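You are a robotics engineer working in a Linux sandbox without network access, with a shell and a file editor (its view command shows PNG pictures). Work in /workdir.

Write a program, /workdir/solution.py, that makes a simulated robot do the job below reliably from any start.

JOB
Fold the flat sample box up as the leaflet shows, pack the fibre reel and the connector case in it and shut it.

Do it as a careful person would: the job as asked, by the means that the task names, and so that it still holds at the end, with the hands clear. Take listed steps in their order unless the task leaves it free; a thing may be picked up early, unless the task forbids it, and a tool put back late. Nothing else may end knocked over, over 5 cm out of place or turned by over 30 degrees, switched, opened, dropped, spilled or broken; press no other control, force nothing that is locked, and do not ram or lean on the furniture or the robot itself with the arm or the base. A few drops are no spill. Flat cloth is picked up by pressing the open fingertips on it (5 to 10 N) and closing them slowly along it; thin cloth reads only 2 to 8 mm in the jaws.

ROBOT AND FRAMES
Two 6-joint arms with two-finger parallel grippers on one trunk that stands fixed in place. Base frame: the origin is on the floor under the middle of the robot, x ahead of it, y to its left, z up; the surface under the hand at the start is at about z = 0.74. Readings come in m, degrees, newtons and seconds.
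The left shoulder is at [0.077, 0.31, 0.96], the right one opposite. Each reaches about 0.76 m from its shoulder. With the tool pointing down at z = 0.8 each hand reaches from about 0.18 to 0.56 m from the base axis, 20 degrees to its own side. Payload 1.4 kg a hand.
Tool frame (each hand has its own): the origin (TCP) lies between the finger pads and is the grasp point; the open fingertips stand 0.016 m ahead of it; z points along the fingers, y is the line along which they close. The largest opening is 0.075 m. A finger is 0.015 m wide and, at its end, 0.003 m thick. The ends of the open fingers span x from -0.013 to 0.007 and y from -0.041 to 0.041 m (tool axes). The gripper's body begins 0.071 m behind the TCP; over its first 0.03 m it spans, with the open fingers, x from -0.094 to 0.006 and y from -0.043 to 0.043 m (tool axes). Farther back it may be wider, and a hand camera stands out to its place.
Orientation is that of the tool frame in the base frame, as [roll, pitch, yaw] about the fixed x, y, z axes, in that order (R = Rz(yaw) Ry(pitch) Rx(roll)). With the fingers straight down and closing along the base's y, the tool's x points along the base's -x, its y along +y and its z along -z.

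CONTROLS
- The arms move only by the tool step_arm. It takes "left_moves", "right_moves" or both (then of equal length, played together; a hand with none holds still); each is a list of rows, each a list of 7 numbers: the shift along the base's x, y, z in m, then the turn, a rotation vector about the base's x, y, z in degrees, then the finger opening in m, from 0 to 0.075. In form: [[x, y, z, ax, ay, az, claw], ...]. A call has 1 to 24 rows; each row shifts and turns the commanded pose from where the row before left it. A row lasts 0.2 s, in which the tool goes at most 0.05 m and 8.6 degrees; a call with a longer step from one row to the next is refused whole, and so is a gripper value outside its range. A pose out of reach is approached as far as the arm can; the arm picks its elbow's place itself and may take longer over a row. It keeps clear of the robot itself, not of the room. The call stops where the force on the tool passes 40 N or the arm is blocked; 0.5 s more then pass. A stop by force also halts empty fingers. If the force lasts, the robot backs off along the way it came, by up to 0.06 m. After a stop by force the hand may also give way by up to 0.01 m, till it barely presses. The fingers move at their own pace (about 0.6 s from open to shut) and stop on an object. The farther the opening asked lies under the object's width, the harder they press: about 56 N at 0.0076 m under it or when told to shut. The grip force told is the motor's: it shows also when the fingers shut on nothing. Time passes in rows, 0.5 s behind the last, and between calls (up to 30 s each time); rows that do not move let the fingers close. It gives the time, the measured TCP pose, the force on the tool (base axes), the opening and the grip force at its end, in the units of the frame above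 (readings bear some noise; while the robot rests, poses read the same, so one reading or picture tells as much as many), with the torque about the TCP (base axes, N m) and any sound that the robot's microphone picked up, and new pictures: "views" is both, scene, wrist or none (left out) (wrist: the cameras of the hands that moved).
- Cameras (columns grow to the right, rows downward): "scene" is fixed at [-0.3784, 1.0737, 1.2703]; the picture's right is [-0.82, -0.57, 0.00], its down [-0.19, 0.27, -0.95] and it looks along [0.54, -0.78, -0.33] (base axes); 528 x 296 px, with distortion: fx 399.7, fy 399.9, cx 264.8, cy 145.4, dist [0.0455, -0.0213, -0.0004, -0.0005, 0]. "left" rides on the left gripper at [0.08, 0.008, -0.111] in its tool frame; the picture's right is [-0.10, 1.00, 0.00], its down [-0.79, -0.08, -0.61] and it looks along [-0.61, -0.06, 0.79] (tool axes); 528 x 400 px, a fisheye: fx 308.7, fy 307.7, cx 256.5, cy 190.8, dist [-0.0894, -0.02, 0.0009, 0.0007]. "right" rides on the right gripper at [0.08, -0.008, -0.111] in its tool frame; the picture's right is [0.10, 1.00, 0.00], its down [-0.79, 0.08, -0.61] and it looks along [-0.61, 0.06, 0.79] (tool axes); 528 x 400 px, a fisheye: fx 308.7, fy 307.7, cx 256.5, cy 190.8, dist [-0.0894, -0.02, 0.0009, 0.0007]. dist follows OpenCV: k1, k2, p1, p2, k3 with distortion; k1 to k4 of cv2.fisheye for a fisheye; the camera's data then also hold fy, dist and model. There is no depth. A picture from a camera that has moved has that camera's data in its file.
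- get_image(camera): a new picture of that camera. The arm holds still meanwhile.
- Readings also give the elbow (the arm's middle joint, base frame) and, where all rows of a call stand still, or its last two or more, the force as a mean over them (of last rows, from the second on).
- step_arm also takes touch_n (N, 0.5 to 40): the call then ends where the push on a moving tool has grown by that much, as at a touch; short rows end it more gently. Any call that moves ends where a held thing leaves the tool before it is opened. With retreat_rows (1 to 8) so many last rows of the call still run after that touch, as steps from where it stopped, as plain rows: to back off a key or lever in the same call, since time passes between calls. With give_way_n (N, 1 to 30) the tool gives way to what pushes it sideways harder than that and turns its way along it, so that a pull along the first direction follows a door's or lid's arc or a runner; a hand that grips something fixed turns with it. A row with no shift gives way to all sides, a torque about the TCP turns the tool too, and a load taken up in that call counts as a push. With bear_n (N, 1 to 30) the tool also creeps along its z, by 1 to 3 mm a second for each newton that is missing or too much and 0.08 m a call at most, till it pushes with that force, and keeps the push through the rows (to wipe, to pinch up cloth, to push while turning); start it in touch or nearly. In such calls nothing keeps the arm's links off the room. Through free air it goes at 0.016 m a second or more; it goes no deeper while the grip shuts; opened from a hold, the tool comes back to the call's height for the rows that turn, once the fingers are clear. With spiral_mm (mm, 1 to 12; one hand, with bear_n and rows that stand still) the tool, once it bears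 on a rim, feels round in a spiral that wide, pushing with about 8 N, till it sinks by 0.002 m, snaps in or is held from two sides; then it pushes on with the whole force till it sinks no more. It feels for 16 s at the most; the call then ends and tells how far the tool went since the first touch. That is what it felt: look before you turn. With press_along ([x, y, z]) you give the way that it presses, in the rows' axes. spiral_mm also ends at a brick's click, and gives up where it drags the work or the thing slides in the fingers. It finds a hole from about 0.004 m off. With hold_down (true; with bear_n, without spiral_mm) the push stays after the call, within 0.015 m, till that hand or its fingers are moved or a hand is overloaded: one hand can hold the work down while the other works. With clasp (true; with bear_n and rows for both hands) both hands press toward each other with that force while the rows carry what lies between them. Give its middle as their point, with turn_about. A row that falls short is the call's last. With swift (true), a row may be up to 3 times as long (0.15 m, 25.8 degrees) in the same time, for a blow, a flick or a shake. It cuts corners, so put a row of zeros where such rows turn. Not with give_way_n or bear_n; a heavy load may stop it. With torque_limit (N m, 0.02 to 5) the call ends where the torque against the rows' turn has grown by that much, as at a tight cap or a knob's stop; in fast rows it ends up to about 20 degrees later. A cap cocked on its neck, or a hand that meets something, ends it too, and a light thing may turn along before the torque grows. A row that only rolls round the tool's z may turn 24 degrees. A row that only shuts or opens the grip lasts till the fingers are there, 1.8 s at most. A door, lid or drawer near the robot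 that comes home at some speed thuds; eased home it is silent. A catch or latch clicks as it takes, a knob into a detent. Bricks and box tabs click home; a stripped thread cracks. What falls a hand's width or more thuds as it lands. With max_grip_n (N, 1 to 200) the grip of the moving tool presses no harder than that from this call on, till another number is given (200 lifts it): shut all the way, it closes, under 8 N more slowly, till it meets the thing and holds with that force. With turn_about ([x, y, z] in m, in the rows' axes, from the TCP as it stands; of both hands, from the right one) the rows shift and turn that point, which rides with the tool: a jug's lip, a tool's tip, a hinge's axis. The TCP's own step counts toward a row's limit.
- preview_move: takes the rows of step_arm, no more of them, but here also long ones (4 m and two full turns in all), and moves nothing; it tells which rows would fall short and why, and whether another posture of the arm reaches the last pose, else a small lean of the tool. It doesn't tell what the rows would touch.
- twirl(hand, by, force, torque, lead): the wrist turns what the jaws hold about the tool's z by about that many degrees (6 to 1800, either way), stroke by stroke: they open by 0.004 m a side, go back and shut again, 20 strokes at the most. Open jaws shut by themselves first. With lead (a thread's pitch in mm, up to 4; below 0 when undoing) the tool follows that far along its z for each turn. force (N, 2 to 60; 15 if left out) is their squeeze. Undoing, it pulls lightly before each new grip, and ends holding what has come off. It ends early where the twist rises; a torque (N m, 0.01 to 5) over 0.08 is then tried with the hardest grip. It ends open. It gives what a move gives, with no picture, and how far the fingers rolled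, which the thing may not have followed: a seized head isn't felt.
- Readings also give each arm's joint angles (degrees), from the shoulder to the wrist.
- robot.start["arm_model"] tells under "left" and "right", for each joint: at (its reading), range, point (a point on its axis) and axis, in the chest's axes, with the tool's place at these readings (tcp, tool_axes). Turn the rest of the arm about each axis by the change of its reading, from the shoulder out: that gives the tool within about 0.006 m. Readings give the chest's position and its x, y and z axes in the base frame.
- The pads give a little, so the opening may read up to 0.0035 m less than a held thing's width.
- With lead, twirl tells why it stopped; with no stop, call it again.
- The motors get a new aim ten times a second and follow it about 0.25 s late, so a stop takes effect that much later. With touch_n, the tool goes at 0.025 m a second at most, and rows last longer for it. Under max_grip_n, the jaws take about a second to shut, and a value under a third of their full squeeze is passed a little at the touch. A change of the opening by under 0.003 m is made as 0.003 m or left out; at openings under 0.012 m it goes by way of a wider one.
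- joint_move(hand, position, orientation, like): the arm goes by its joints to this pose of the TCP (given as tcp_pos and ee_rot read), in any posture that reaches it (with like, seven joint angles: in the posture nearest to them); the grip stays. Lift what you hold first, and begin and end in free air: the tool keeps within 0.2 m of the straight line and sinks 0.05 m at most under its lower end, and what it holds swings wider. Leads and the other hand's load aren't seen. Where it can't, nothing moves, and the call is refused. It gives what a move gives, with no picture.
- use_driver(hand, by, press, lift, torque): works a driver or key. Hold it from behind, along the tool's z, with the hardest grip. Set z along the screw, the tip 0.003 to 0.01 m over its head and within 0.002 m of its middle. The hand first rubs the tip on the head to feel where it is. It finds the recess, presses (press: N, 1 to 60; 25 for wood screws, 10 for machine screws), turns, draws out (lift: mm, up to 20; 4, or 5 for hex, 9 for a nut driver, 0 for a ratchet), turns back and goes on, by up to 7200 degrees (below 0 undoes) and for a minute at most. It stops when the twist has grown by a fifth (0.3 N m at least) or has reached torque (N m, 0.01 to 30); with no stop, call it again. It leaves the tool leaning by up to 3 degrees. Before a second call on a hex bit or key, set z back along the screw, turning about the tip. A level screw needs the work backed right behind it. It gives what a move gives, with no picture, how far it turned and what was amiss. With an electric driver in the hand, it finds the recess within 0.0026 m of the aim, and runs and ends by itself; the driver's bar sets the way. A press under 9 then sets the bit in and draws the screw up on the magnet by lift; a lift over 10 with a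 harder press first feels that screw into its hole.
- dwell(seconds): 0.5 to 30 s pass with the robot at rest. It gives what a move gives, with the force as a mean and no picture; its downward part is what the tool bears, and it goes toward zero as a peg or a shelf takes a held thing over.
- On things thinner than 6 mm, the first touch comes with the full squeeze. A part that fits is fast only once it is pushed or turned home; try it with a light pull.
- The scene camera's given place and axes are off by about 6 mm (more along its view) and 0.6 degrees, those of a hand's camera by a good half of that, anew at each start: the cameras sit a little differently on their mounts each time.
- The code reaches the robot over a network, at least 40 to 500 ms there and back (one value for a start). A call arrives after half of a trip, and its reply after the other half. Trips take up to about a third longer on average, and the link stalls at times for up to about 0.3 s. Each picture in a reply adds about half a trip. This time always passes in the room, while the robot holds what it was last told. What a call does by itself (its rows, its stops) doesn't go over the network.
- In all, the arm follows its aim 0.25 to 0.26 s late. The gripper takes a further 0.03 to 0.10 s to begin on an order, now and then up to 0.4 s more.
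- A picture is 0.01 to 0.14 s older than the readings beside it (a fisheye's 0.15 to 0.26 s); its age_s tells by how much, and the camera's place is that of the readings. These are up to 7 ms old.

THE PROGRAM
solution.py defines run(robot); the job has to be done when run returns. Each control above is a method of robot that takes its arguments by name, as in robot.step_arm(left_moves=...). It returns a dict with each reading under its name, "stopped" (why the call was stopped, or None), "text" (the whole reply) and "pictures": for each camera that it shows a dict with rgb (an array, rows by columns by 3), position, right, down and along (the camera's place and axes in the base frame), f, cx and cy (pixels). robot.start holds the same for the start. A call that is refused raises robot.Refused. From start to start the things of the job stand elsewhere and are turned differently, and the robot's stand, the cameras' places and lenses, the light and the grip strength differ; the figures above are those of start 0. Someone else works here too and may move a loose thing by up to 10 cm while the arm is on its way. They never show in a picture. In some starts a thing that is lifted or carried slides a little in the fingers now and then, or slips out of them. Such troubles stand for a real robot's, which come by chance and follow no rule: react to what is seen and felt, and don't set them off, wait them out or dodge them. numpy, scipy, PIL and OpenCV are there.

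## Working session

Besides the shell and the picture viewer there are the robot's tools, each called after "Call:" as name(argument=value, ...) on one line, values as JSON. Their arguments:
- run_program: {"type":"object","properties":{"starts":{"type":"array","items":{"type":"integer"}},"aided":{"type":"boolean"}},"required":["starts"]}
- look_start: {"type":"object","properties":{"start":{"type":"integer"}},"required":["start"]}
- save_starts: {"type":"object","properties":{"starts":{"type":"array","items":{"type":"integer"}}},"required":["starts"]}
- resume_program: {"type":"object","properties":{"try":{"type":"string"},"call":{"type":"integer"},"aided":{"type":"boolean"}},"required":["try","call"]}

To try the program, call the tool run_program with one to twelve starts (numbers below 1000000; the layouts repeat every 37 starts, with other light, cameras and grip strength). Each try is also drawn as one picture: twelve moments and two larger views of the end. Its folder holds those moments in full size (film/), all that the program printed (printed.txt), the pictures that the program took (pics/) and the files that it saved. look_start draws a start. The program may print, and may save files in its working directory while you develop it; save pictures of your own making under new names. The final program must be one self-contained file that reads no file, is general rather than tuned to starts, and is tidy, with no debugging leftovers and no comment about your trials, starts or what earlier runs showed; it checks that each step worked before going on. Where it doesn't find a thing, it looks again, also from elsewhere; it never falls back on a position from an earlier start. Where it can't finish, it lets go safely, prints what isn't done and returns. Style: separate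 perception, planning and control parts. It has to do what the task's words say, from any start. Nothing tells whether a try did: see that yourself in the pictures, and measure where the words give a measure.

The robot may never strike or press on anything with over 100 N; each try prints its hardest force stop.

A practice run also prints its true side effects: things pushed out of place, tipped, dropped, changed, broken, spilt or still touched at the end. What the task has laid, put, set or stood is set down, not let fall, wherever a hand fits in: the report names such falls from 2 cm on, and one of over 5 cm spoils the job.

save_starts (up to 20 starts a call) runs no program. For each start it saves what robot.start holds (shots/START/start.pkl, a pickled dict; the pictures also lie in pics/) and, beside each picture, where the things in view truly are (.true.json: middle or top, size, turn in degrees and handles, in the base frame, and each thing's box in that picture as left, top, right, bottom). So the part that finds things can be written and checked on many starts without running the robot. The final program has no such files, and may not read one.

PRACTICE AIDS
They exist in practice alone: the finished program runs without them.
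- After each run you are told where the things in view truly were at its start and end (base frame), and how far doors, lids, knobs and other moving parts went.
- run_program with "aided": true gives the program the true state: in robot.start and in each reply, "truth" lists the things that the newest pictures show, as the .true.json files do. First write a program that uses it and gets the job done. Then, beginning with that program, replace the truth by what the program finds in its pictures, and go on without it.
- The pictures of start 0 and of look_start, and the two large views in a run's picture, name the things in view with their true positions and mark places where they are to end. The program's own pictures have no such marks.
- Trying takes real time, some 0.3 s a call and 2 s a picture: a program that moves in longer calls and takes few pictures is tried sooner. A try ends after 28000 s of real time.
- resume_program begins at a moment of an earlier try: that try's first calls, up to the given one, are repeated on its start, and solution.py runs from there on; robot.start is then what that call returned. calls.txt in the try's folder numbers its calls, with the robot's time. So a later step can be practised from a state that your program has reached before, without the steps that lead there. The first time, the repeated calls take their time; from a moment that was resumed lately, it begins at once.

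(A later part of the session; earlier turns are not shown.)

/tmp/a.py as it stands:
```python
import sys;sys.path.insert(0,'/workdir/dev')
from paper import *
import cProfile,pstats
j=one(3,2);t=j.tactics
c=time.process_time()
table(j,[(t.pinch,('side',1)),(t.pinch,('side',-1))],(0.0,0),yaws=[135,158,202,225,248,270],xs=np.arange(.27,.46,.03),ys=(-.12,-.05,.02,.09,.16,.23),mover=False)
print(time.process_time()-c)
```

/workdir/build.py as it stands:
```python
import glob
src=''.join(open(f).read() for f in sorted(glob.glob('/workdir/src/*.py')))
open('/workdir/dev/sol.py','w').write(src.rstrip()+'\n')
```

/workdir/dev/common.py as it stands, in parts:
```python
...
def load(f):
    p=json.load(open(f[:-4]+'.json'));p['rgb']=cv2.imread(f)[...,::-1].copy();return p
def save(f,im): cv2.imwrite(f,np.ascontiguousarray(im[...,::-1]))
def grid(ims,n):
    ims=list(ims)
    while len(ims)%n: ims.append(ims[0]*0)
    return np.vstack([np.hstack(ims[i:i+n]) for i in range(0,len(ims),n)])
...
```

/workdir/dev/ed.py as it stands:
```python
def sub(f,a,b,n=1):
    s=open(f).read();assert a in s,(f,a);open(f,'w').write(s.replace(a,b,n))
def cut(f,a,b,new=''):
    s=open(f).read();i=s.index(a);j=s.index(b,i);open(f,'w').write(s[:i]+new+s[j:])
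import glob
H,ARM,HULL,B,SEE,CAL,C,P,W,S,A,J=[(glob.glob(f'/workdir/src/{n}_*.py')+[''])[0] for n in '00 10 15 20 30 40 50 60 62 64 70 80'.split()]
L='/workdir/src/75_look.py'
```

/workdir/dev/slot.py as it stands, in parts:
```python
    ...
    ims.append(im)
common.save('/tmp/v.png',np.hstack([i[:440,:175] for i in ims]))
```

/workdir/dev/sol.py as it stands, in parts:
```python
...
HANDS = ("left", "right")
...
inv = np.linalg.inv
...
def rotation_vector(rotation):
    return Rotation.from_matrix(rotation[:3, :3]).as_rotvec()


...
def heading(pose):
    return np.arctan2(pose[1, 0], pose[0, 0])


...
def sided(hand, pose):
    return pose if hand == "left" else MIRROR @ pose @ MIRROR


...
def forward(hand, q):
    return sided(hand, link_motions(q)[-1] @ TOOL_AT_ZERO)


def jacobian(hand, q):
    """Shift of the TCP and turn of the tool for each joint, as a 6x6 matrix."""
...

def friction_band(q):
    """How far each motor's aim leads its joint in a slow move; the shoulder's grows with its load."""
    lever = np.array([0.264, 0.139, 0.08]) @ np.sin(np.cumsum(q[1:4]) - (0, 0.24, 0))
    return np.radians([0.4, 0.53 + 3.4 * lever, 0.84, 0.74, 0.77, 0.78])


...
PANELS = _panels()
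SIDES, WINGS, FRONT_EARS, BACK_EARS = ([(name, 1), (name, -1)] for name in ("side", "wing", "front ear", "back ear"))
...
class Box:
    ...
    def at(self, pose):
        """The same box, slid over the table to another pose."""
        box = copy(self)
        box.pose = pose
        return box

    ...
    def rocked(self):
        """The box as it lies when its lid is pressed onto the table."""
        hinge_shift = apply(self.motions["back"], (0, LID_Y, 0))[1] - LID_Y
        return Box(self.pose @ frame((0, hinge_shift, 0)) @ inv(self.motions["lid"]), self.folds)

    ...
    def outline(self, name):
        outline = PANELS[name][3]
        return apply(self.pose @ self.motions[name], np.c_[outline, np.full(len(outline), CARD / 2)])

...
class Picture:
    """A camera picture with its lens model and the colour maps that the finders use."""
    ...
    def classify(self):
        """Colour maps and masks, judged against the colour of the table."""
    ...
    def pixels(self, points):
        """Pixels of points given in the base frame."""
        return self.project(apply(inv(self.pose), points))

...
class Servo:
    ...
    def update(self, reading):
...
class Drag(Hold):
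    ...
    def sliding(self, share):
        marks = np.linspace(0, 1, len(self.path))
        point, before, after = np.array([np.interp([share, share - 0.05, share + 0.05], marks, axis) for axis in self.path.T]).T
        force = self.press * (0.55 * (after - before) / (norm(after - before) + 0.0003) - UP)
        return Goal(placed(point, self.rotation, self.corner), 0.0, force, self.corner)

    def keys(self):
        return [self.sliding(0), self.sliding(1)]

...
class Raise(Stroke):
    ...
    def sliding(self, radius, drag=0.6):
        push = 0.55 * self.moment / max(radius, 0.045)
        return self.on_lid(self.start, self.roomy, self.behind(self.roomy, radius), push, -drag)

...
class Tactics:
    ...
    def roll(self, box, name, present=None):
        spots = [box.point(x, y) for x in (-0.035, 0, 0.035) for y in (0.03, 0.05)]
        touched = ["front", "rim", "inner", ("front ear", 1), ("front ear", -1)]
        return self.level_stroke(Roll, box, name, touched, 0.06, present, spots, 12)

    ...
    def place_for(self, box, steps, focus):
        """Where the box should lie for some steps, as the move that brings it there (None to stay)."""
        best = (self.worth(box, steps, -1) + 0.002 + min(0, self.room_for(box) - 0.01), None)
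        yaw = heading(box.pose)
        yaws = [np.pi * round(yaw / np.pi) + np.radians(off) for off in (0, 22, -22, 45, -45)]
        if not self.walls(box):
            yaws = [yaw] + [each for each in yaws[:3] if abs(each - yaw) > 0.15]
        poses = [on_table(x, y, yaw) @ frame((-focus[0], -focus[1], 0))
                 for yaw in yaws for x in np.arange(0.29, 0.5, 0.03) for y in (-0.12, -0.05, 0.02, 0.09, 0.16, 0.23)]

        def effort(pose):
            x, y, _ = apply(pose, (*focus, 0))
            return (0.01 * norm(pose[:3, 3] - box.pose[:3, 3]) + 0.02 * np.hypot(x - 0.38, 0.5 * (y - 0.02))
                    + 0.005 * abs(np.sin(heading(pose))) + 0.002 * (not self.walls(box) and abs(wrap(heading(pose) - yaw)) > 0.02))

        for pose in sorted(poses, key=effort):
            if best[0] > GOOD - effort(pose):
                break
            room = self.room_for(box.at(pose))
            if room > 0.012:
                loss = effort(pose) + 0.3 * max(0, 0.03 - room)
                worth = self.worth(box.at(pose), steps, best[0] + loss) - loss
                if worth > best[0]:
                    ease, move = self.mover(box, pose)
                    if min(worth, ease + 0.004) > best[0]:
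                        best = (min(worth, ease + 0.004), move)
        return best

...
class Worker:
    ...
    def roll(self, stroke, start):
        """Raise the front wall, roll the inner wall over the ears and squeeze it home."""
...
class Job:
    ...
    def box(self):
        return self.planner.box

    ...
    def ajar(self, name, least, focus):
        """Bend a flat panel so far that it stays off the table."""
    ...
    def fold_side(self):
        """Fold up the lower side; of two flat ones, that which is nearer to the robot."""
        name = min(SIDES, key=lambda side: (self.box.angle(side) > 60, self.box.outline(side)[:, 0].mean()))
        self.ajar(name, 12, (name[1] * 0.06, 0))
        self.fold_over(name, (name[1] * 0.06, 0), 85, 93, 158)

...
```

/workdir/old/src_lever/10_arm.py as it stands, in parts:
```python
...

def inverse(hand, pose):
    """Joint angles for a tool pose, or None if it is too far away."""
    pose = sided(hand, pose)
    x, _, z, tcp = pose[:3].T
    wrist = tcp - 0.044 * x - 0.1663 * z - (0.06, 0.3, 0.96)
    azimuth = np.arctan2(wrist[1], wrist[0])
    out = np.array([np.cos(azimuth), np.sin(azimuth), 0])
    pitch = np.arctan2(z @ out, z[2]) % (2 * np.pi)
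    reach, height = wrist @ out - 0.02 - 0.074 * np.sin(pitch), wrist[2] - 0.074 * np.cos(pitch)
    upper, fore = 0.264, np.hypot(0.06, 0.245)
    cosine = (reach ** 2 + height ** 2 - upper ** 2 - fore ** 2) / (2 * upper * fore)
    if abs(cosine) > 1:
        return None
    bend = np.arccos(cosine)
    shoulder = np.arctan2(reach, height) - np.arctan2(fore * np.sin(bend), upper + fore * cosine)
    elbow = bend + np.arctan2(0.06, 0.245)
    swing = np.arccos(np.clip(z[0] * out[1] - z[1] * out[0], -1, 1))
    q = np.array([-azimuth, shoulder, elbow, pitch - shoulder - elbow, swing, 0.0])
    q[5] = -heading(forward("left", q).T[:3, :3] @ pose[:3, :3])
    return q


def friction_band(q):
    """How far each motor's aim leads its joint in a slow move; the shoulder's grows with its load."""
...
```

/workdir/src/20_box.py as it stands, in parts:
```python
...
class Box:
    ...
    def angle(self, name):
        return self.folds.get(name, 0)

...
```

```bash
cd /workdir/dev; cat > /tmp/e.py <<'EOF'
import sys;sys.path.insert(0,'/workdir/dev')
from ed import *
sub(ARM,"def friction_band(q):",'''def inverse(hand, pose):
    """Joint angles for a tool pose, or None if it is too far away."""
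    pose = sided(hand, pose)
    x, _, z, tcp = pose[:3].T
    wrist = tcp - 0.044 * x - 0.1663 * z - (0.06, 0.3, 0.96)
    azimuth = math.atan2(wrist[1], wrist[0])
    out = np.array([math.cos(azimuth), math.sin(azimuth), 0])
    pitch = math.atan2(z @ out, z[2]) % (2 * np.pi)
    reach, height = wrist @ out - 0.02 - 0.074 * math.sin(pitch), wrist[2] - 0.074 * math.cos(pitch)
    upper, fore = 0.264, math.hypot(0.06, 0.245)
    cosine = (reach ** 2 + height ** 2 - upper ** 2 - fore ** 2) / (2 * upper * fore)
    if abs(cosine) > 1:
        return None
    bend = math.acos(cosine)
    shoulder = math.atan2(reach, height) - math.atan2(fore * math.sin(bend), upper + fore * cosine)
    elbow = bend + math.atan2(0.06, 0.245)
    swing = math.acos(max(-1, min(1, z[0] * out[1] - z[1] * out[0])))
    q = np.array([-azimuth, shoulder, elbow, pitch - shoulder - elbow, swing, 0.0])
    q[5] = -heading(forward("left", q).T[:3, :3] @ pose[:3, :3])
    return q


def friction_band(q):''')
EOF
python3 /tmp/e.py; cd ..; python3 build.py; which git; mkdir -p old/bk; cp -r src old/bk/src_$(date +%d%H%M); python3 - <<'EOF'
import sys;sys.path.insert(0,'/workdir/dev')
from sol import *
q=np.array([.2,.4,1.4,1.,1.3,.3])
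for h in HANDS:
    T=forward(h,q);print(abs(inverse(h,T)-q).max(),abs(jacobian(h,q)-np.array([np.r_[(forward(h,q+1e-6*e)-T)[:3,3],rotation_vector(forward(h,q+1e-6*e)@inv(T))]/1e-6 for e in np.eye(6)]).T).max())
print(forward('left',np.radians([-29.2, 25.4, 80.1, 73.8, 90.4, -28.2]))[:3,3])
EOF
python3 /tmp/a.py | grep -v "^0.[0-9]* *\(\(-99/-99\|r-\?[0-9]*\) *\)*$"
```

```text
2.220446049250313e-15 1.9646813295692844e-07
2.220446049250313e-15 1.9646813295692844e-07
[0.35439572 0.48968074 0.95021833]
3: 0.35,0.07,168 e0.17 L0.57,-0.03 | | 39c 87s cpu1 
yaw 135 cols y (-0.12, -0.05, 0.02, 0.09, 0.16, 0.23)
yaw 158 cols y (-0.12, -0.05, 0.02, 0.09, 0.16, 0.23)
0.42         r-4         r-9        r-13        r-17         r-6     -14/-99
0.45        r-31        r-35        r-39        r-43         r-8      16/-99
yaw 202 cols y (-0.12, -0.05, 0.02, 0.09, 0.16, 0.23)
0.27     -99/-99     -99/-99     -99/-99     -99/-99     -99/-99     -99/-15
0.39     -99/-99     -99/-99     -99/-99     -99/-99     -41/-99          r8
yaw 225 cols y (-0.12, -0.05, 0.02, 0.09, 0.16, 0.23)
0.27       -99/2      -99/16      -99/16      -99/16      -99/16      -99/11
0.30      -99/-5      -99/16      -99/16      -99/16      -99/13     -99/-99
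0.33     -99/-20      -99/13      -99/16      -99/10     -99/-99     -99/-99
yaw 248 cols y (-0.12, -0.05, 0.02, 0.09, 0.16, 0.23)
0.27      -99/12          r4          r4          r4      -99/17       -99/7
0.30      -99/12      -99/16      -99/18      -99/17      -99/16      -99/15
0.33      -99/12          r8          r4         r-1         r-5         r-2
yaw 270 cols y (-0.12, -0.05, 0.02, 0.09, 0.16, 0.23)
0.27      -99/12      -99/14      -99/14      -99/14      -99/14       -99/2
0.30      -99/12      -99/15      -99/15      -99/15      -99/15      -99/15
10.159573851000001which: no git in (/usr/local/sbin:/usr/local/bin:/usr/sbin:/usr/bin:/sbin:/bin)
```

```bash
cd /workdir/dev; cat > /tmp/e.py <<'EOF'
import sys;sys.path.insert(0,'/workdir/dev')
from ed import *
sub(S,"for off in (0, 22, -22, 45, -45)]","for off in (0, 22, -22, 45, -45, 68, -68)]")
sub(S,"for each in yaws[:3] if","for each in yaws if")
sub(S,"np.arange(0.29, 0.5, 0.03)","np.arange(0.26, 0.52, 0.03)")
sub(W,"return [self.sliding(0), self.sliding(1)]","return [self.sliding(share) for share in (0, 0.5, 1)]")
cut(J,'        """Fold up the lower side;','        self.ajar(name, 12','''        """Fold up a side that is not yet up; of two, the one that is easier to get at."""
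        sides = [side for side in SIDES if self.box.angle(side) < 60]
        name = max(sides, key=lambda side: len(sides) > 1 and self.tactics.place_for(
            self.box, [(self.tactics.pinch, side)], (side[1] * 0.06, 0))[0])
''')
EOF
python3 /tmp/e.py; cd ..; python3 build.py; time python3 dev/paper.py 3 1 | cut -c1-250
```

```text
1: 0.43,0.07,-3 e0.21 L0.64,0.14 | 3:m 4:m 5:m 6:m 7:m 8:m 10:m 11:m 13:m | 414c 899s cpu72 
3: 0.35,0.07,168 e0.17 L0.57,-0.03 | 3:m 4:mm 6:m 7:m 8:m 9:m 10:m 11:m 12:m 13:m5 | 428c 946s cpu90 arms4:-13 high180
real	1m36.051s
user	2m42.191s
sys	0m0.165s
```

Call:
run_program(starts=[1,9,19,3], aided=true)

```text
start 1: the program ran to its end; ended at 1456 s after 615 calls; force stops 0; side effects: none; picture: runs/086_start1/film.png
truly, at the start (base frame, m): flat sample box middle [0.434, 0.067, 0.741], turned -3.0 degrees; fibre reel middle [0.481, -0.137, 0.753], turned -35.0 degrees; flat sample box inside top [0.435, 0.068, 0.743], turned -3.0 degrees; connector case middle [0.465, -0.249, 0.752], turned 51.0 degrees; flat sample box left side middle [0.326, 0.072, 0.741], turned to 0.0 degrees (shut 90.0, open 0.0); flat sample box left back ear middle [0.332, 0.17, 0.741], turned to 0.0 degrees (shut 90.0, open 0.0); flat sample box back wall middle [0.44, 0.165, 0.741], turned to -0.0 degrees (shut 90.0, open 0.0); flat sample box left front ear middle [0.321, -0.028, 0.741], turned to -0.0 degrees (shut 90.0, open 0.0); flat sample box left lid wing middle [0.347, 0.266, 0.741], turned to 0.0 degrees (shut 90.0, open 0.0); flat sample box front wall middle [0.429, -0.032, 0.741], turned to -0.0 degrees (shut 90.0, open 0.0); flat sample box lid middle [0.445, 0.258, 0.741], turned to 0.0 degrees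 (shut 90.0, open 0.0); flat sample box wall top middle [0.428, -0.056, 0.741], turned to -0.0 degrees (shut 90.0, open 0.0); flat sample box inner wall middle [0.427, -0.081, 0.741], turned to 0.0 degrees (shut 90.0, open 0.0); flat sample box right side middle [0.542, 0.061, 0.741], turned to 0.0 degrees (shut 90.0, open 0.0); flat sample box right back ear middle [0.547, 0.158, 0.741], turned to 0.0 degrees (shut 90.0, open 0.0); flat sample box lid flap middle [0.449, 0.346, 0.741], turned to 0.0 degrees (shut 90.0, open 0.0)
truly, at the end (base frame, m): flat sample box middle [0.419, -0.044, 0.741], turned 20.0 degrees; flat sample box inside top [0.419, -0.042, 0.743], turned 20.0 degrees; flat sample box wall top middle [0.444, -0.113, 0.785], turned to 80.1 degrees (shut 90.0, open 0.0); flat sample box front wall middle [0.445, -0.116, 0.763], turned to 89.4 degrees (shut 90.0, open 0.0); flat sample box inner wall middle [0.443, -0.11, 0.765], turned to 98.8 degrees (shut 90.0, open 0.0); flat sample box lid flap middle [0.441, -0.105, 0.766], turned to 86.6 degrees (shut 90.0, open 0.0); flat sample box lid middle [0.417, -0.038, 0.784], turned to 93.0 degrees (shut 90.0, open 0.0); flat sample box back wall middle [0.393, 0.029, 0.763], turned to 87.5 degrees (shut 90.0, open 0.0); flat sample box left back ear middle [0.337, 0.002, 0.762], turned to 94.2 degrees (shut 90.0, open 0.0); flat sample box left lid wing middle [0.343, -0.067, 0.768], turned to 98.7 degrees (shut 90.0, open 0.0); flat sample box right side middle [0.501, -0.015, 0.763], turned to 89.8 degrees (shut 90.0, open 0.0); flat sample box left side middle [0.338, -0.073, 0.763], turned to 91.7 degrees (shut 90.0, open 0.0); leaflet middle [0.743, 0.079, 0.873], turned -106.0 degrees
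truly, parts that move: flat sample box left side turns from 90 (shut) to 0 (open) degrees: 0 at the start, 0 to 158.2 on the way, 91.7 at the end; flat sample box left back ear turns from 90 (shut) to 0 (open) degrees: 0 at the start, -67.4 to 171.5 on the way, 94.2 at the end; flat sample box back wall turns from 90 (shut) to 0 (open) degrees: -0 at the start, -3 to 90.9 on the way, 87.5 at the end; flat sample box left front ear turns from 90 (shut) to 0 (open) degrees: -0 at the start, -67.5 to 158.4 on the way, 89.6 at the end; flat sample box left lid wing turns from 90 (shut) to 0 (open) degrees: 0 at the start, 0 to 172 on the way, 98.7 at the end; flat sample box front wall turns from 90 (shut) to 0 (open) degrees: -0 at the start, -0.1 to 90.9 on the way, 89.4 at the end; flat sample box lid turns from 90 (shut) to 0 (open) degrees: 0 at the start, 0 to 93 on the way, 93 at the end; flat sample box wall top turns from 90 (shut) to 0 (open) degrees: -0 at the start, -0.1 to 97.4 on the way, 80.1 at the end
0:32 1:55 2:81 3:132 4:185 5:211 6:242 7:276 8:307 9:386 10:438 11:488 12:520 13:552 14:588 15:615 bad 0 real 1839 cpu 76

[615] end fr=89 rim=80 in=99 bk=88 lid=93 flap=87 sL=92 feL=90 beL=94 wL=99 sR=90 feR=90 beR=93 wR=97 [ 0.419 -0.044] 19.8 tilt 0

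start 9: the program ran to its end; ended at 1338 s after 562 calls; force stops 0; side effects: none; picture: runs/086_start9/film.png
truly, at the start (base frame, m): flat sample box middle [0.511, 0.176, 0.741], turned 168.0 degrees; fibre reel middle [0.597, -0.164, 0.753], turned -137.0 degrees; flat sample box inside top [0.511, 0.174, 0.743], turned 168.0 degrees; connector case middle [0.399, -0.227, 0.752], turned -126.0 degrees; flat sample box right side middle [0.405, 0.198, 0.741], turned to 0.0 degrees (shut 90.0, open 0.0); flat sample box right back ear middle [0.385, 0.103, 0.741], turned to 0.0 degrees (shut 90.0, open 0.0); flat sample box right front ear middle [0.426, 0.296, 0.741], turned to -0.0 degrees (shut 90.0, open 0.0); flat sample box back wall middle [0.491, 0.08, 0.741], turned to -0.0 degrees (shut 90.0, open 0.0); flat sample box right lid wing middle [0.375, 0.006, 0.741], turned to 0.0 degrees (shut 90.0, open 0.0); flat sample box front wall middle [0.531, 0.272, 0.741], turned to -0.0 degrees (shut 90.0, open 0.0); flat sample box wall top middle [0.537, 0.297, 0.741], turned to -0.0 degrees (shut 90.0, open 0.0); flat sample box inner wall middle [0.542, 0.32, 0.741], turned to 0.0 degrees (shut 90.0, open 0.0); flat sample box lid middle [0.472, -0.011, 0.741], turned to 0.0 degrees (shut 90.0, open 0.0); flat sample box left side middle [0.617, 0.154, 0.741], turned to 0.0 degrees (shut 90.0, open 0.0); flat sample box left back ear middle [0.597, 0.058, 0.741], turned to 0.0 degrees (shut 90.0, open 0.0); flat sample box left front ear middle [0.638, 0.252, 0.741], turned to -0.0 degrees (shut 90.0, open 0.0)
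truly, at the end (base frame, m): flat sample box middle [0.403, 0.078, 0.741], turned 158.0 degrees; fibre reel middle [0.325, -0.437, 0.753], turned -92.0 degrees; flat sample box inside top [0.402, 0.076, 0.743], turned 158.0 degrees; connector case middle [0.373, 0.089, 0.755], turned -110.0 degrees; flat sample box lid flap middle [0.344, -0.069, 0.906], turned to 78.7 degrees (shut 90.0, open 0.0); flat sample box right lid wing middle [0.281, -0.012, 0.84], turned to 97.8 degrees (shut 90.0, open 0.0); flat sample box lid middle [0.35, -0.054, 0.831], turned to 30.4 degrees (shut 90.0, open 0.0); flat sample box left lid wing middle [0.429, -0.071, 0.84], turned to 96.5 degrees (shut 90.0, open 0.0); flat sample box right back ear middle [0.319, 0.034, 0.762], turned to 93.0 degrees (shut 90.0, open 0.0); flat sample box back wall middle [0.367, -0.01, 0.754], turned to 34.7 degrees (shut 90.0, open 0.0); flat sample box left back ear middle [0.434, -0.012, 0.763], turned to 93.3 degrees (shut 90.0, open 0.0); flat sample box right side middle [0.323, 0.11, 0.763], turned to 91.7 degrees (shut 90.0, open 0.0); flat sample box wall top middle [0.43, 0.146, 0.785], turned to 79.4 degrees (shut 90.0, open 0.0); flat sample box left side middle [0.483, 0.045, 0.763], turned to 88.6 degrees (shut 90.0, open 0.0); flat sample box inner wall middle [0.429, 0.143, 0.765], turned to 99.5 degrees (shut 90.0, open 0.0); flat sample box front wall middle [0.431, 0.149, 0.763], turned to 89.4 degrees (shut 90.0, open 0.0)
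truly, parts that move: flat sample box right side turns from 90 (shut) to 0 (open) degrees: 0 at the start, 0 to 152.3 on the way, 91.7 at the end; flat sample box right back ear turns from 90 (shut) to 0 (open) degrees: 0 at the start, -48.1 to 170.1 on the way, 93 at the end; flat sample box right front ear turns from 90 (shut) to 0 (open) degrees: -0 at the start, -48.1 to 158.8 on the way, 89.6 at the end; flat sample box back wall turns from 90 (shut) to 0 (open) degrees: -0 at the start, -2.9 to 80 on the way, 34.7 at the end; flat sample box right lid wing turns from 90 (shut) to 0 (open) degrees: 0 at the start, 0 to 171.1 on the way, 97.8 at the end; flat sample box front wall turns from 90 (shut) to 0 (open) degrees: -0 at the start, -0 to 90.7 on the way, 89.4 at the end; flat sample box wall top turns from 90 (shut) to 0 (open) degrees: -0 at the start, -0.1 to 97.5 on the way, 79.4 at the end; flat sample box inner wall turns from 90 (shut) to 0 (open) degrees: 0 at the start, 0 to 109.7 on the way, 99.5 at the end
0:34 1:57 2:83 3:138 4:195 5:224 6:254 7:281 8:310 9:366 10:410 11:455 12:511 13:542 Traceback (most recent call last):
  File "/workdir/dev/sol.py", line 2702, in draw_near
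    raise Trouble(f"the {item.name} is out of reach")
sol.Trouble: the reel is out of reach
 bad 0 real 1668 cpu 94

[562] end fr=89 rim=79 in=100 bk=35 lid=30 flap=79 sL=89 feL=90 beL=93 wL=96 sR=92 feR=90 beR=93 wR=98 [0.403 0.078] 158.2 tilt 0

start 19: the program ran to its end; ended at 1740 s after 672 calls; force stops 1, the hardest at 40 N; side effects: none; picture: runs/086_start19/film.png
truly, at the start (base frame, m): flat sample box middle [0.485, 0.022, 0.741], turned -39.0 degrees; fibre reel middle [0.38, -0.155, 0.753], turned -161.0 degrees; flat sample box inside top [0.486, 0.023, 0.743], turned -39.0 degrees; connector case middle [0.478, -0.21, 0.752], turned -171.0 degrees; flat sample box left side middle [0.401, 0.091, 0.741], turned to 0.0 degrees (shut 90.0, open 0.0); flat sample box left front ear middle [0.338, 0.013, 0.741], turned to -0.0 degrees (shut 90.0, open 0.0); flat sample box left back ear middle [0.463, 0.166, 0.741], turned to 0.0 degrees (shut 90.0, open 0.0); flat sample box front wall middle [0.422, -0.054, 0.741], turned to -0.0 degrees (shut 90.0, open 0.0); flat sample box wall top middle [0.407, -0.073, 0.741], turned to -0.0 degrees (shut 90.0, open 0.0); flat sample box inner wall middle [0.391, -0.092, 0.741], turned to 0.0 degrees (shut 90.0, open 0.0); flat sample box back wall middle [0.547, 0.098, 0.741], turned to -0.0 degrees (shut 90.0, open 0.0); flat sample box left lid wing middle [0.532, 0.234, 0.741], turned to 0.0 degrees (shut 90.0, open 0.0); flat sample box right front ear middle [0.505, -0.124, 0.741], turned to -0.0 degrees (shut 90.0, open 0.0); flat sample box right side middle [0.568, -0.047, 0.741], turned to 0.0 degrees (shut 90.0, open 0.0); flat sample box lid middle [0.606, 0.17,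 0.741], turned to 0.0 degrees (shut 90.0, open 0.0); flat sample box right back ear middle [0.63, 0.029, 0.741], turned to 0.0 degrees (shut 90.0, open 0.0)
truly, at the end (base frame, m): flat sample box middle [0.402, -0.042, 0.741], turned 19.0 degrees; flat sample box inside top [0.402, -0.04, 0.743], turned 19.0 degrees; flat sample box wall top middle [0.426, -0.111, 0.785], turned to 80.6 degrees (shut 90.0, open 0.0); flat sample box front wall middle [0.427, -0.114, 0.763], turned to 89.4 degrees (shut 90.0, open 0.0); flat sample box inner wall middle [0.425, -0.108, 0.764], turned to 98.4 degrees (shut 90.0, open 0.0); flat sample box lid flap middle [0.424, -0.104, 0.762], turned to 85.6 degrees (shut 90.0, open 0.0); flat sample box lid middle [0.4, -0.036, 0.782], turned to 94.2 degrees (shut 90.0, open 0.0); flat sample box back wall middle [0.377, 0.031, 0.763], turned to 88.0 degrees (shut 90.0, open 0.0); flat sample box left back ear middle [0.321, 0.005, 0.762], turned to 96.6 degrees (shut 90.0, open 0.0); flat sample box right side middle [0.484, -0.014, 0.763], turned to 91.2 degrees (shut 90.0, open 0.0); flat sample box left lid wing middle [0.326, -0.064, 0.766], turned to 98.9 degrees (shut 90.0, open 0.0); flat sample box left side middle [0.321, -0.07, 0.763], turned to 91.4 degrees (shut 90.0, open 0.0); leaflet middle [0.828, 0.039, 0.873], turned -106.0 degrees
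truly, parts that move: flat sample box left side turns from 90 (shut) to 0 (open) degrees: 0 at the start, 0 to 153.2 on the way, 91.4 at the end; flat sample box left front ear turns from 90 (shut) to 0 (open) degrees: -0 at the start, -51.8 to 160.1 on the way, 89.6 at the end; flat sample box left back ear turns from 90 (shut) to 0 (open) degrees: 0 at the start, -51.8 to 169.8 on the way, 96.6 at the end; flat sample box front wall turns from 90 (shut) to 0 (open) degrees: -0 at the start, -0 to 90.7 on the way, 89.4 at the end; flat sample box wall top turns from 90 (shut) to 0 (open) degrees: -0 at the start, -0 to 97.2 on the way, 80.6 at the end; flat sample box inner wall turns from 90 (shut) to 0 (open) degrees: 0 at the start, 0 to 106.3 on the way, 98.4 at the end; flat sample box back wall turns from 90 (shut) to 0 (open) degrees: -0 at the start, -2.9 to 90.9 on the way, 88 at the end; flat sample box left lid wing turns from 90 (shut) to 0 (open) degrees: 0 at the start, 0 to 172 on the way, 98.9 at the end
0:33 1:57 2:95 3:138 4:198 5:231 6:278 7:311 8:362 9:429 10:488 11:542 12:575 13:609 14:644 15:672 bad 4 real 2192 cpu 76

[672] end fr=89 rim=81 in=98 bk=88 lid=94 flap=86 sL=91 feL=90 beL=97 wL=99 sR=91 feR=90 beR=96 wR=99 [ 0.402 -0.042] 19.3 tilt 0

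start 3: the program ran to its end; ended at 487 s after 194 calls; force stops 0; side effects: none; picture: runs/086_start3/film.png
truly, at the start (base frame, m): flat sample box middle [0.349, 0.071, 0.741], turned 168.0 degrees; fibre reel middle [0.336, -0.325, 0.753], turned -23.0 degrees; flat sample box inside top [0.349, 0.069, 0.743], turned 168.0 degrees; connector case middle [0.425, -0.292, 0.752], turned -67.0 degrees; flat sample box right side middle [0.243, 0.093, 0.741], turned to 0.0 degrees (shut 90.0, open 0.0); flat sample box right back ear middle [0.224, -0.003, 0.741], turned to 0.0 degrees (shut 90.0, open 0.0); flat sample box back wall middle [0.329, -0.025, 0.741], turned to -0.0 degrees (shut 90.0, open 0.0); flat sample box right lid wing middle [0.213, -0.099, 0.741], turned to 0.0 degrees (shut 90.0, open 0.0); flat sample box right front ear middle [0.264, 0.191, 0.741], turned to -0.0 degrees (shut 90.0, open 0.0); flat sample box lid middle [0.31, -0.116, 0.741], turned to 0.0 degrees (shut 90.0, open 0.0); flat sample box front wall middle [0.369, 0.167, 0.741], turned to -0.0 degrees (shut 90.0, open 0.0); flat sample box wall top middle [0.374, 0.191, 0.741], turned to -0.0 degrees (shut 90.0, open 0.0); flat sample box left side middle [0.455, 0.049, 0.741], turned to 0.0 degrees (shut 90.0, open 0.0); flat sample box left back ear middle [0.435, -0.047, 0.741], turned to 0.0 degrees (shut 90.0, open 0.0); flat sample box inner wall middle [0.379, 0.215, 0.741], turned to 0.0 degrees (shut 90.0, open 0.0); flat sample box left lid wing middle [0.406, -0.139, 0.741], turned to 0.0 degrees (shut 90.0, open 0.0)
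truly, at the end (base frame, m): flat sample box middle [0.449, 0.141, 0.742], turned 157.0 degrees; fibre reel middle [0.272, -0.43, 0.753], turned -22.0 degrees; flat sample box inside top [0.449, 0.139, 0.743], turned 157.0 degrees; connector case middle [0.376, -0.458, 0.752], turned -90.0 degrees; flat sample box right back ear middle [0.326, 0.087, 0.762], turned to -12.3 degrees (shut 90.0, open 0.0); flat sample box right side middle [0.368, 0.175, 0.763], turned to 85.2 degrees (shut 90.0, open 0.0); flat sample box right lid wing middle [0.285, 0.004, 0.767], turned to 0.0 degrees (shut 90.0, open 0.0); flat sample box back wall middle [0.411, 0.05, 0.742], turned to -0.0 degrees (shut 90.0, open 0.0); flat sample box lid middle [0.377, -0.032, 0.766], turned to 19.9 degrees (shut 90.0, open 0.0); flat sample box right front ear middle [0.401, 0.269, 0.762], turned to -12.3 degrees (shut 90.0, open 0.0); flat sample box left side middle [0.529, 0.107, 0.763], turned to 89.0 degrees (shut 90.0, open 0.0); flat sample box left back ear middle [0.506, 0.016, 0.763], turned to -35.1 degrees (shut 90.0, open 0.0); flat sample box lid flap middle [0.345, -0.108, 0.797], turned to 1.4 degrees (shut 90.0, open 0.0); flat sample box front wall middle [0.487, 0.231, 0.742], turned to 0.2 degrees (shut 90.0, open 0.0); flat sample box left lid wing middle [0.467, -0.072, 0.767], turned to 0.1 degrees (shut 90.0, open 0.0); flat sample box wall top middle [0.497, 0.254, 0.742], turned to -0.2 degrees (shut 90.0, open 0.0)
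truly, parts that move: flat sample box right side turns from 90 (shut) to 0 (open) degrees: 0 at the start, 0 to 147.5 on the way, 85.2 at the end; flat sample box right back ear turns from 90 (shut) to 0 (open) degrees: 0 at the start, -29.9 to 1.4 on the way, -12.3 at the end; flat sample box back wall turns from 90 (shut) to 0 (open) degrees: -0 at the start, -2.8 to 0.4 on the way, -0 at the end; flat sample box right lid wing turns from 90 (shut) to 0 (open) degrees: 0 at the start, 0 to 0 on the way, 0 at the end; flat sample box right front ear turns from 90 (shut) to 0 (open) degrees: -0 at the start, -30 to 0.3 on the way, -12.3 at the end; flat sample box lid turns from 90 (shut) to 0 (open) degrees: 0 at the start, 0 to 63.9 on the way, 19.9 at the end; flat sample box front wall turns from 90 (shut) to 0 (open) degrees: -0 at the start, -1.6 to 0.6 on the way, 0.2 at the end; flat sample box wall top turns from 90 (shut) to 0 (open) degrees: -0 at the start, -0.3 to 0.1 on the way, -0.2 at the end
0:32 1:53 2:80 3:135 Traceback (most recent call last):
  File "/workdir/dev/sol.py", line 2045, in go
    raise Trouble(f"the {hand} hand has no free way")
sol.Trouble: the left hand has no free way
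 bad 3 real 525 cpu 28

[194] end lid=20 flap=1 sL=89 feL=-35 beL=-35 sR=85 feR=-12 beR=-12 [0.449 0.141] 157.1 tilt 0
```

View /workdir/runs/086_start1/film.png

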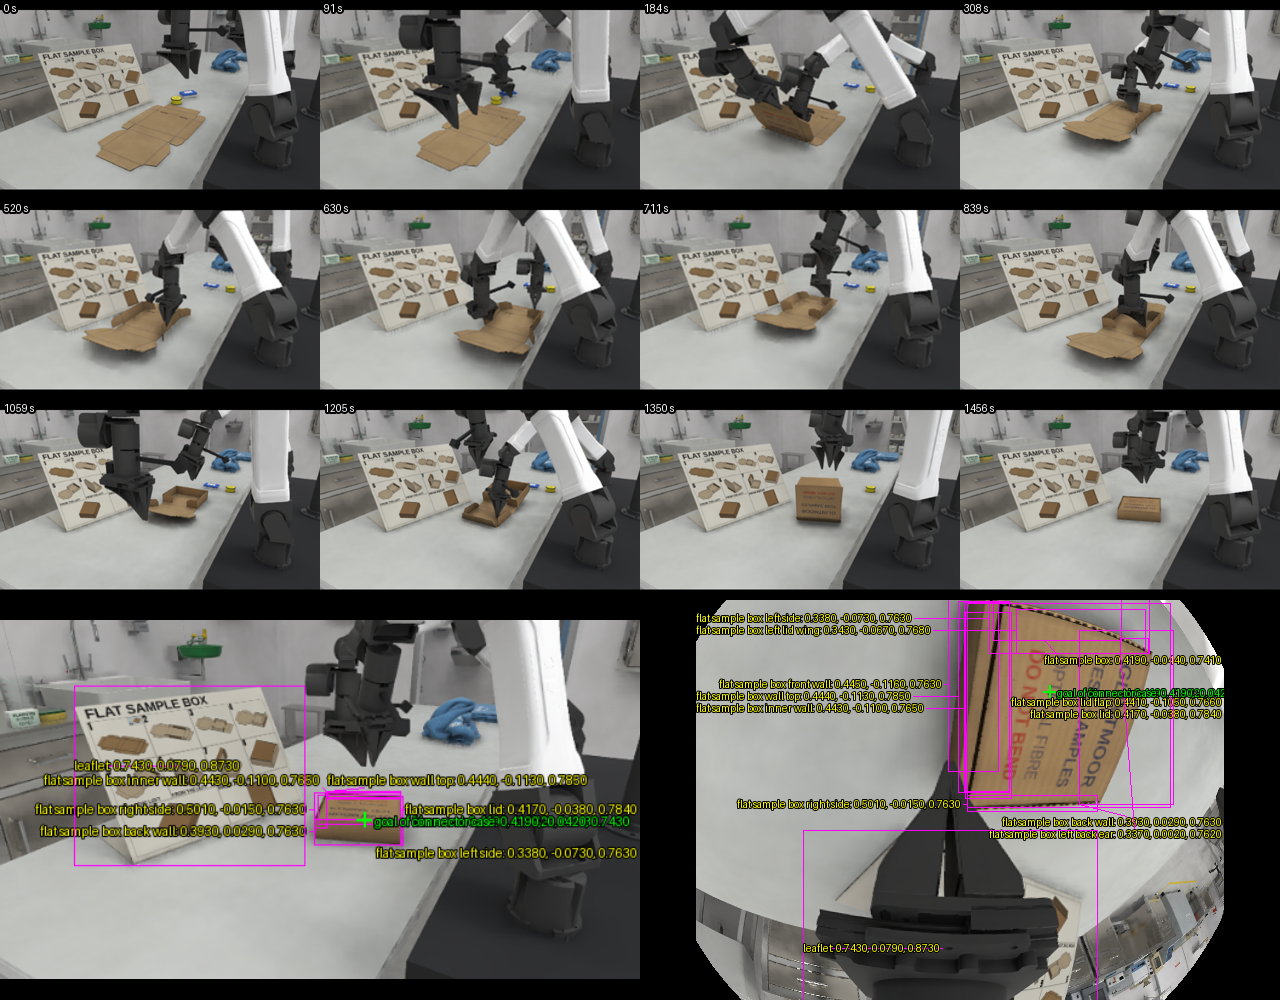

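```bash
cd /workdir; cp -r src old/bk/src_086; grep -v "^CK\|^$" runs/086_start19/full.txt | sed -n '/== 2/,$p' | cut -c1-210 | awk 'NR<=95'
```

```text
== 2 loosening the lid
position 9 Slide:['l', 'r']->[ 0.47 -0.04],-0 | 
[68] obs [ 0.467 -0.035] -1.7 tilt 0 
plan lid 15 Prise:l(-90,-1,0)@[0.44 0.09] Hold:r@[0.44 0.07]z[0.1 0.1] None | 
land [-8.2  1. ] [1.8 0.6] | 7,6,-1=6 | 17,16,-2=16 | 26,25,-2=26 | 
[83] obs lid=8 flap=1 [ 0.466 -0.035] -1.7 tilt 0 
position 15 None | 
plan lid 19 Lift:l(-90,45,0)@[0.44 0.09] Hold:r@[0.44 0.07]z[0.1 0.1] None | 24,24,-2,10=26 | 44,44,-1,8=45 | 60,60,-2,10=62 | 
[95] obs lid=26 flap=2 [ 0.466 -0.035] -1.7 tilt 0 
== 3 raising a side
position 20 None | 
plan ('side', -1) 18 Pinch:r(-90,35,0)@[ 0.38 -0.07] None Hold:l@[0.44 0.13]z[-0.1 -0.2] | 
[102] obs bk=-2 lid=15 flap=1 [ 0.466 -0.035] -1.8 tilt 13 =0+0 | =0+0 | 25=0+54 | 25=0+101 | 
[117] obs fr=1 lid=19 flap=1 sL=52 sR=1 beR=1 [ 0.469 -0.036] -1.7 tilt 0 
position 17 None | 
plan ('side', -1) 15 Sweep:l(90,33,0)@[ 0.39 -0.  ] Hold:r@[ 0.47 -0.08]z[-0.1  0.4] None | 66,67,-2,10=1+65 | 84,90,2,10=1+88 | 107,107,1,8=1+104 | 124,126,2,8=1+124 | 143,138,1,7=1+136 | 155,144,1,10=1+142 | 
[138] obs lid=19 flap=1 sL=89 feL=-31 beL=-31 sR=1 feR=1 beR=1 [ 0.469 -0.035] -1.7 tilt 0 
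== 4 raising a side
position 11 Carry:r->[ 0.37 -0.01],-45 | 
[152] obs lid=20 flap=1 sL=89 feL=-31 beL=-31 sR=1 feR=1 beR=1 [ 0.361 -0.011] -45.0 tilt 0 
plan ('side', 1) 16 Pinch:r(90,35,17)@[ 0.4 -0.1] None Hold:l@[0.45 0.13]z[-0.1 -0.2] | 
[159] obs bk=-2 lid=16 flap=1 sL=88 feL=-31 beL=-31 sR=1 feR=1 beR=1 [ 0.361 -0.011] -45.0 tilt 14 =1+88 | =1+88 | 24=54+88 | 24=101+88 | 
[175] obs bk=-1 lid=19 flap=1 sL=88 feL=-31 beL=-31 sR=52 feR=1 beR=1 [ 0.358 -0.012] -45.8 tilt 0 
position 19 None | 
plan ('side', 1) 17 Sweep:r(90,22,18)@[ 0.4 -0.1] Hold:l@[0.4  0.02]z[ 0.1 -0.1] None | 66,64,-2,10=65+88 | 81,82,-2,10=81+88 | 100,108,-2,10=105+88 | 124,125,-2,8=123+88 | 142,137,-3,8=136+88 | 154,142,-3,10=1
[198] obs lid=19 flap=1 sL=88 feL=-31 beL=-31 sR=89 feR=-32 beR=-33 [ 0.359 -0.012] -46.3 tilt 0 
== 5 tucking in a front ear
position 8 Carry:r->[ 0.35 -0.03],-22 | 
[212] obs lid=20 flap=1 sL=88 feL=-31 beL=-31 sR=89 feR=-32 beR=-33 [ 0.343 -0.035] -21.7 tilt 0 
plan ('front ear', 1) 16 Tuck:r(-25,0,-14)@[ 0.4  -0.13] Hold:l@[0.35 0.08]z[-0.1 -0.2] None | -2,8,3,10=1 | 54,52,1,7=50 | 98,100,-0,9=100 | 144,148,-1,6=147 | 161,158,-1,3=157 | 161,158,-1,5=157 | 161,158,-1,
[231] obs lid=20 flap=1 sL=88 feL=-31 beL=-31 sR=81 feR=92 beR=-33 [ 0.343 -0.035] -21.7 tilt 0 
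== 6 tucking in a front ear
position 13 Carry:l->[0.44 0.09],-0 | 
[245] obs lid=20 flap=1 sL=89 feL=-31 beL=-31 sR=81 feR=92 beR=-33 [0.437 0.088] 0.0 tilt 0 
position 14 Carry:l->[0.44 0.09],0 | 
[257] obs lid=20 flap=1 sL=89 feL=-31 beL=-31 sR=81 feR=92 beR=-32 [0.435 0.086] -0.5 tilt 0 
plan ('front ear', -1) 15 Tuck:l(-25,0,-3)@[0.35 0.02] Hold:r@[ 0.48 -0.06]z[-0.1  0.4] None | 0,5,2,10=0 | 50,51,-1,7=48 | 96,94,-1,6=95 | 139,139,-1,7=139 | 161,164,-1,7=160 |   !! 270 None ['left row 4 (row 
  !! 271 None ['left row 1 (row 1: the arm would meet the other arm; short by 0.018 m and 4.0 degrees)']
[278] obs lid=20 flap=1 sL=80 feL=83 beL=-31 sR=81 feR=92 beR=-32 [0.434 0.086] -0.5 tilt 0 
== 7 tucking in a back ear
position 10 Carry:l->[0.41 0.07],22 | 
[291] obs bk=-1 lid=20 flap=1 sL=89 feL=83 beL=-31 sR=81 feR=92 beR=-32 [0.407 0.068] 21.2 tilt 0 
plan ('back ear', 1) 9 Tuck:l(-25,0,-25)@[0.47 0.17] Hold:r@[0.39 0.02]z[-0.1  0.2] None | -2,2,-1,10=-7 | 46,52,0,8=44 | 97,98,10,5=103 | 144,136,4,3=146 | 171,158,-1,6=166 | 171,162,-1,10=168 | 171,162,-1,13=
[311] obs lid=18 flap=1 sL=89 feL=83 beL=-31 sR=72 feR=92 beR=101 [0.401 0.071] 25.5 tilt 0 
== 8 tucking in a back ear
position 15 Carry:l->[0.47 0.02],0 | 
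[326] obs lid=19 flap=1 sL=89 feL=83 beL=-31 sR=72 feR=92 beR=101 [0.47  0.018] 0.1 tilt 0 
plan ('back ear', -1) 16 Tuck:l(25,0,-14)@[0.39 0.09] Hold:r@[ 0.44 -0.02]z[-0.1  0.2] None | 0,11,-2,10=9 | 56,64,-1,7=58 | 109,96,9,4=91 | 141,133,12,8=124 | 171,164,14,11=151 | 171,166,13,15=153 | 171,168,13
[347] obs lid=19 flap=1 sL=75 feL=83 beL=74 sR=72 feR=92 beR=101 [0.47  0.018] 0.1 tilt 0 
position 18 None | 
plan ('back ear', -1) 18 Tuck:l(25,0,-14)@[0.39 0.09] Hold:r@[ 0.44 -0.02]z[-0.1  0.2] None | 105,109,4,10=102 | 154,142,5,7=134 | 174,162,1,10=155 | 174,172,1,14=165 | 174,174,-0,16=169 | 
[362] obs lid=19 flap=1 sL=71 feL=83 beL=100 sR=72 feR=92 beR=101 [0.469 0.018] 0.1 tilt 0 
== 9 rolling the front wall
position 10 Carry:l->[0.38 0.02],0 | 
[376] obs lid=20 flap=1 sL=89 feL=83 beL=100 sR=72 feR=92 beR=101 [0.38  0.018] 0.0 tilt 0 
plan ('side', 1) 14 Carry:l->[0.39 0.02],0 None None | 
[386] obs lid=20 flap=1 sL=89 feL=83 beL=100 sR=90 feR=92 beR=101 [0.38  0.018] -0.6 tilt 0 
position 17 None | 
plan front 15 Pinch:r(90,45,0)@[ 0.37 -0.11] Hold:l@[0.39 0.04]z[ 0.3 -0.3] Hold:l@[0.35 0.18]z[-0.1 -0.2] | 
[392] obs bk=-2 lid=14 flap=1 sL=89 feL=83 beL=100 sR=89 feR=92 beR=101 [0.38  0.018] -0.6 tilt 13 =0+-0+0 | =0+-0+0 | 25=11+16+18 | 25=63+17+23 | 
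[408] obs fr=30 rim=6 in=10 lid=18 flap=1 sL=86 feL=83 beL=99 sR=89 feR=91 beR=100 [0.381 0.019] -0.5 tilt 0 
position 19 None | 
plan front 17 Roll:r(90,14,0)@[ 0.37 -0.05] Hold:l@[0.39 0.07]z[ 0.1 -0.4] None | 65,68,1,10=53+10+13 | 95,100,0,8=80+11+14 | 124,136,4,10=91+18+20 | 160,166,3,7=91+42+23 | 185,183,4,4=91+62+23 | [16.5  0.1],28
  ~~click 425
[ 2.9 18.7],140=91+82+99 | =89+82+98 | 
[429] obs fr=89 rim=82 in=98 lid=20 flap=1 sL=90 feL=90 beL=99 sR=90 feR=90 beR=100 [0.374 0.023] -0.6 tilt 0 
== 10 creasing a wing
position 6 Carry:r->[ 0.45 -0.09],45 | 
[442] obs fr=89 rim=80 in=98 lid=21 flap=1 sL=90 feL=90 beL=99 sR=90 feR=90 beR=100 [ 0.441 -0.096] 45.4 tilt 0 
plan ('wing', 1) 12 Pinch:l(-90,35,17)@[0.34 0.12] None None | =0 | =0 | 25=48 | 25=98 | 
[457] obs fr=89 rim=80 in=98 bk=-1 lid=20 flap=1 sL=90 feL=90 beL=99 sR=90 feR=90 beR=100 wR=50 [ 0.449 -0.095] 46.3 tilt 0 
position 11 Carry:r->[ 0.38 -0.11],0 | 
[468] obs fr=89 rim=80 in=98 lid=22 flap=1 sL=90 feL=90 beL=99 sR=90 feR=90 beR=100 wR=50 [ 0.374 -0.11 ] 0.1 tilt 0 
plan ('wing', 1) 15 Sweep:l(90,10,-18)@[0.46 0.12] Hold:r@[0.38 0.06]z[0.1 0.1] None | 64,70,-2,10=68 | 87,101,-1,9=94 | 118,139,4,8=136 | 156,144,4,5=142 | 161,150,4,7=150 | 167,158,3,9=158 | 172,172,3,11=172 
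[488] obs fr=89 rim=80 in=98 bk=-2 lid=16 flap=1 sL=90 feL=90 beL=99 sR=90 feR=90 beR=100 wR=100 [ 0.374 -0.11 ] 0.0 tilt 14 
== 11 creasing a wing
position 10 Carry:r->[ 0.44 -0.18],0 | 
[502] obs fr=89 rim=80 in=98 bk=-1 lid=18 flap=1 sL=90 feL=90 beL=99 sR=91 feR=90 beR=100 wR=100 [ 0.433 -0.183] 0.0 tilt 0 
plan ('wing', -1) 11 Pinch:r(-90,35,-17)@[0.36 0.04] None None | =0 | =0 | 24=49 | 24=78 | 
[514] obs fr=89 rim=80 in=98 bk=-1 lid=20 flap=1 sL=90 feL=90 beL=99 wL=39 sR=91 feR=90 beR=100 wR=100 [ 0.427 -0.185] -2.8 tilt 0 
position 17 None | 
plan ('wing', -1) 15 Sweep:l(90,33,0)@[0.36 0.05] Hold:r@[ 0.44 -0.02]z[-0.1  0.4] None | 53,53,1,10=49 | 70,75,0,10=71 | 92,92,0,9=88 | 109,113,0,9=110 | 130,119,-11,7=118 | 136,135,-11,11=134 | 152,162,-11,11
[542] obs fr=89 rim=80 in=98 bk=-2 lid=16 flap=1 sL=90 feL=90 beL=99 wL=99 sR=91 feR=90 beR=100 wR=100 [ 0.426 -0.187] -1.7 tilt 14 
== 12 creasing the flap
position 16 None | 
plan flap 14 Pinch:l(-90,45,0)@[0.39 0.08] None None | =1 | =1 | 24=37 | 25=80 | 
[558] obs fr=89 rim=80 in=98 bk=-1 lid=19 flap=40 sL=90 feL=90 beL=99 wL=99 sR=91 feR=90 beR=100 wR=100 [ 0.428 -0.182] -2.3 tilt 0 
position 19 None | 
plan flap 17 Sweep:l(-90,33,0)@[0.44 0.08] Hold:r@[0.4  0.01]z[0.1 0.1] None | 54,61,1,10=59 | 78,94,2,9=90 | 111,115,5,6=113 | 128,137,4,5=138 | 
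[575] obs fr=89 rim=80 in=98 bk=-2 lid=16 flap=72 sL=90 feL=90 beL=99 wL=99 sR=91 feR=90 beR=100 wR=100 [ 0.427 -0.182] -2.3 tilt 14 
== 13 raising the back wall
position 2 Carry:r->[ 0.4  -0.04],22 | 
[588] obs fr=89 rim=80 in=98 lid=19 flap=72 sL=91 feL=90 beL=99 wL=99 sR=91 feR=90 beR=100 wR=100 [ 0.398 -0.039] 22.1 tilt 0 
plan back 7 Raise:l(-90,36,0)@[0.41 0.05] Hold:r@[ 0.38 -0.06]z[-0.1  0.4] None | [ 3.2 -2.2]=12+68 | [ 0.5 -3.9]=5+73 | 26,51,-1,10=47+55 | 66,76,7,7=54+65 | 91,85,7,4=61+66 | 91,86,7,7=63+66 | 91,88,8,10=64+6
[609] obs fr=89 rim=80 in=98 bk=32 lid=37 flap=72 sL=91 feL=90 beL=100 wL=99 sR=91 feR=90 beR=101 wR=100 [ 0.401 -0.04 ] 19.4 tilt 0 
```

```bash
cd /workdir/dev; cat > ob.py <<'EOF'
"""observation dataset helpers"""
import sys,os,glob,pickle;sys.path.insert(0,'/workdir/dev')
os.environ['OMP_NUM_THREADS']=os.environ['OPENBLAS_NUM_THREADS']='1'
import numpy as np,cv2,sol,common
from sol import *
cv2.setNumThreads(1)
np.set_printoptions(suppress=True,linewidth=200,precision=2)
def pic(r):
    p=Picture.__new__(Picture);p.__dict__.update({k:r[k] for k in('rgb','pose','hand','focal','centre','data')});p.classify()
    p.hidden=np.unpackbits(r['hidden'])[:p.grey.size].reshape(p.grey.shape);return p
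def obs(run): return pickle.load(open(f'/workdir/runs/{run}/obs.pkl','rb'))
def lying(box,rock): return box.rocked() if rock else box
def draw(p,box,col=(0,255,0),im=None,k=2):
    im=cv2.resize(p.rgb,None,fx=k,fy=k,interpolation=cv2.INTER_CUBIC) if im is None else im
    if box is not None:
      for n in PANELS:
        o=box.outline(n);pts=np.concatenate([np.linspace(a,b,8) for a,b in zip(o,np.roll(o,-1,0))])
        cv2.polylines(im,[np.int32((p.pixels(pts)*k+(k-1)/2)*8)],True,col,1,cv2.LINE_AA,3)
    return im
EOF
cat > /tmp/a.py <<'EOF'
import sys;sys.path.insert(0,'/workdir/dev')
from ob import *
O=obs('086_start19');print([(o['n'],o['name']) for o in O][:40])
ims=[]
for o in O:
    if o['n'] in(83,102,138,231,347,408,429,542,609):
        p=pic(o['pics'][0]);im=draw(p,None,k=1);cv2.putText(im,f"{o['n']} {o['name']}",(5,15),0,.5,(255,0,0));ims.append(im)
common.save('/tmp/v.png',common.grid(ims,3))
EOF
python3 /tmp/a.py
```

```text
[(68, None), (83, 'lid'), (95, 'lid'), (102, ('side', -1)), (117, ('side', -1)), (138, ('side', -1)), (152, None), (159, ('side', 1)), (175, ('side', 1)), (198, ('side', 1)), (212, None), (231, ('front ear', 1)), (245, None), (257, None), (278, ('front ear', -1)), (291, None), (311, ('back ear', 1)), (326, None), (347, ('back ear', -1)), (362, ('back ear', -1)), (376, None), (386, ('side', 1)), (392, 'front'), (408, 'front'), (429, 'front'), (442, None), (457, ('wing', 1)), (468, None), (488, ('wing', 1)), (502, None), (514, ('wing', -1)), (542, ('wing', -1)), (558, 'flap'), (575, 'flap'), (588, None), (609, 'lid'), (629, 'floor'), (644, 'floor'), (672, 'lid')]
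```

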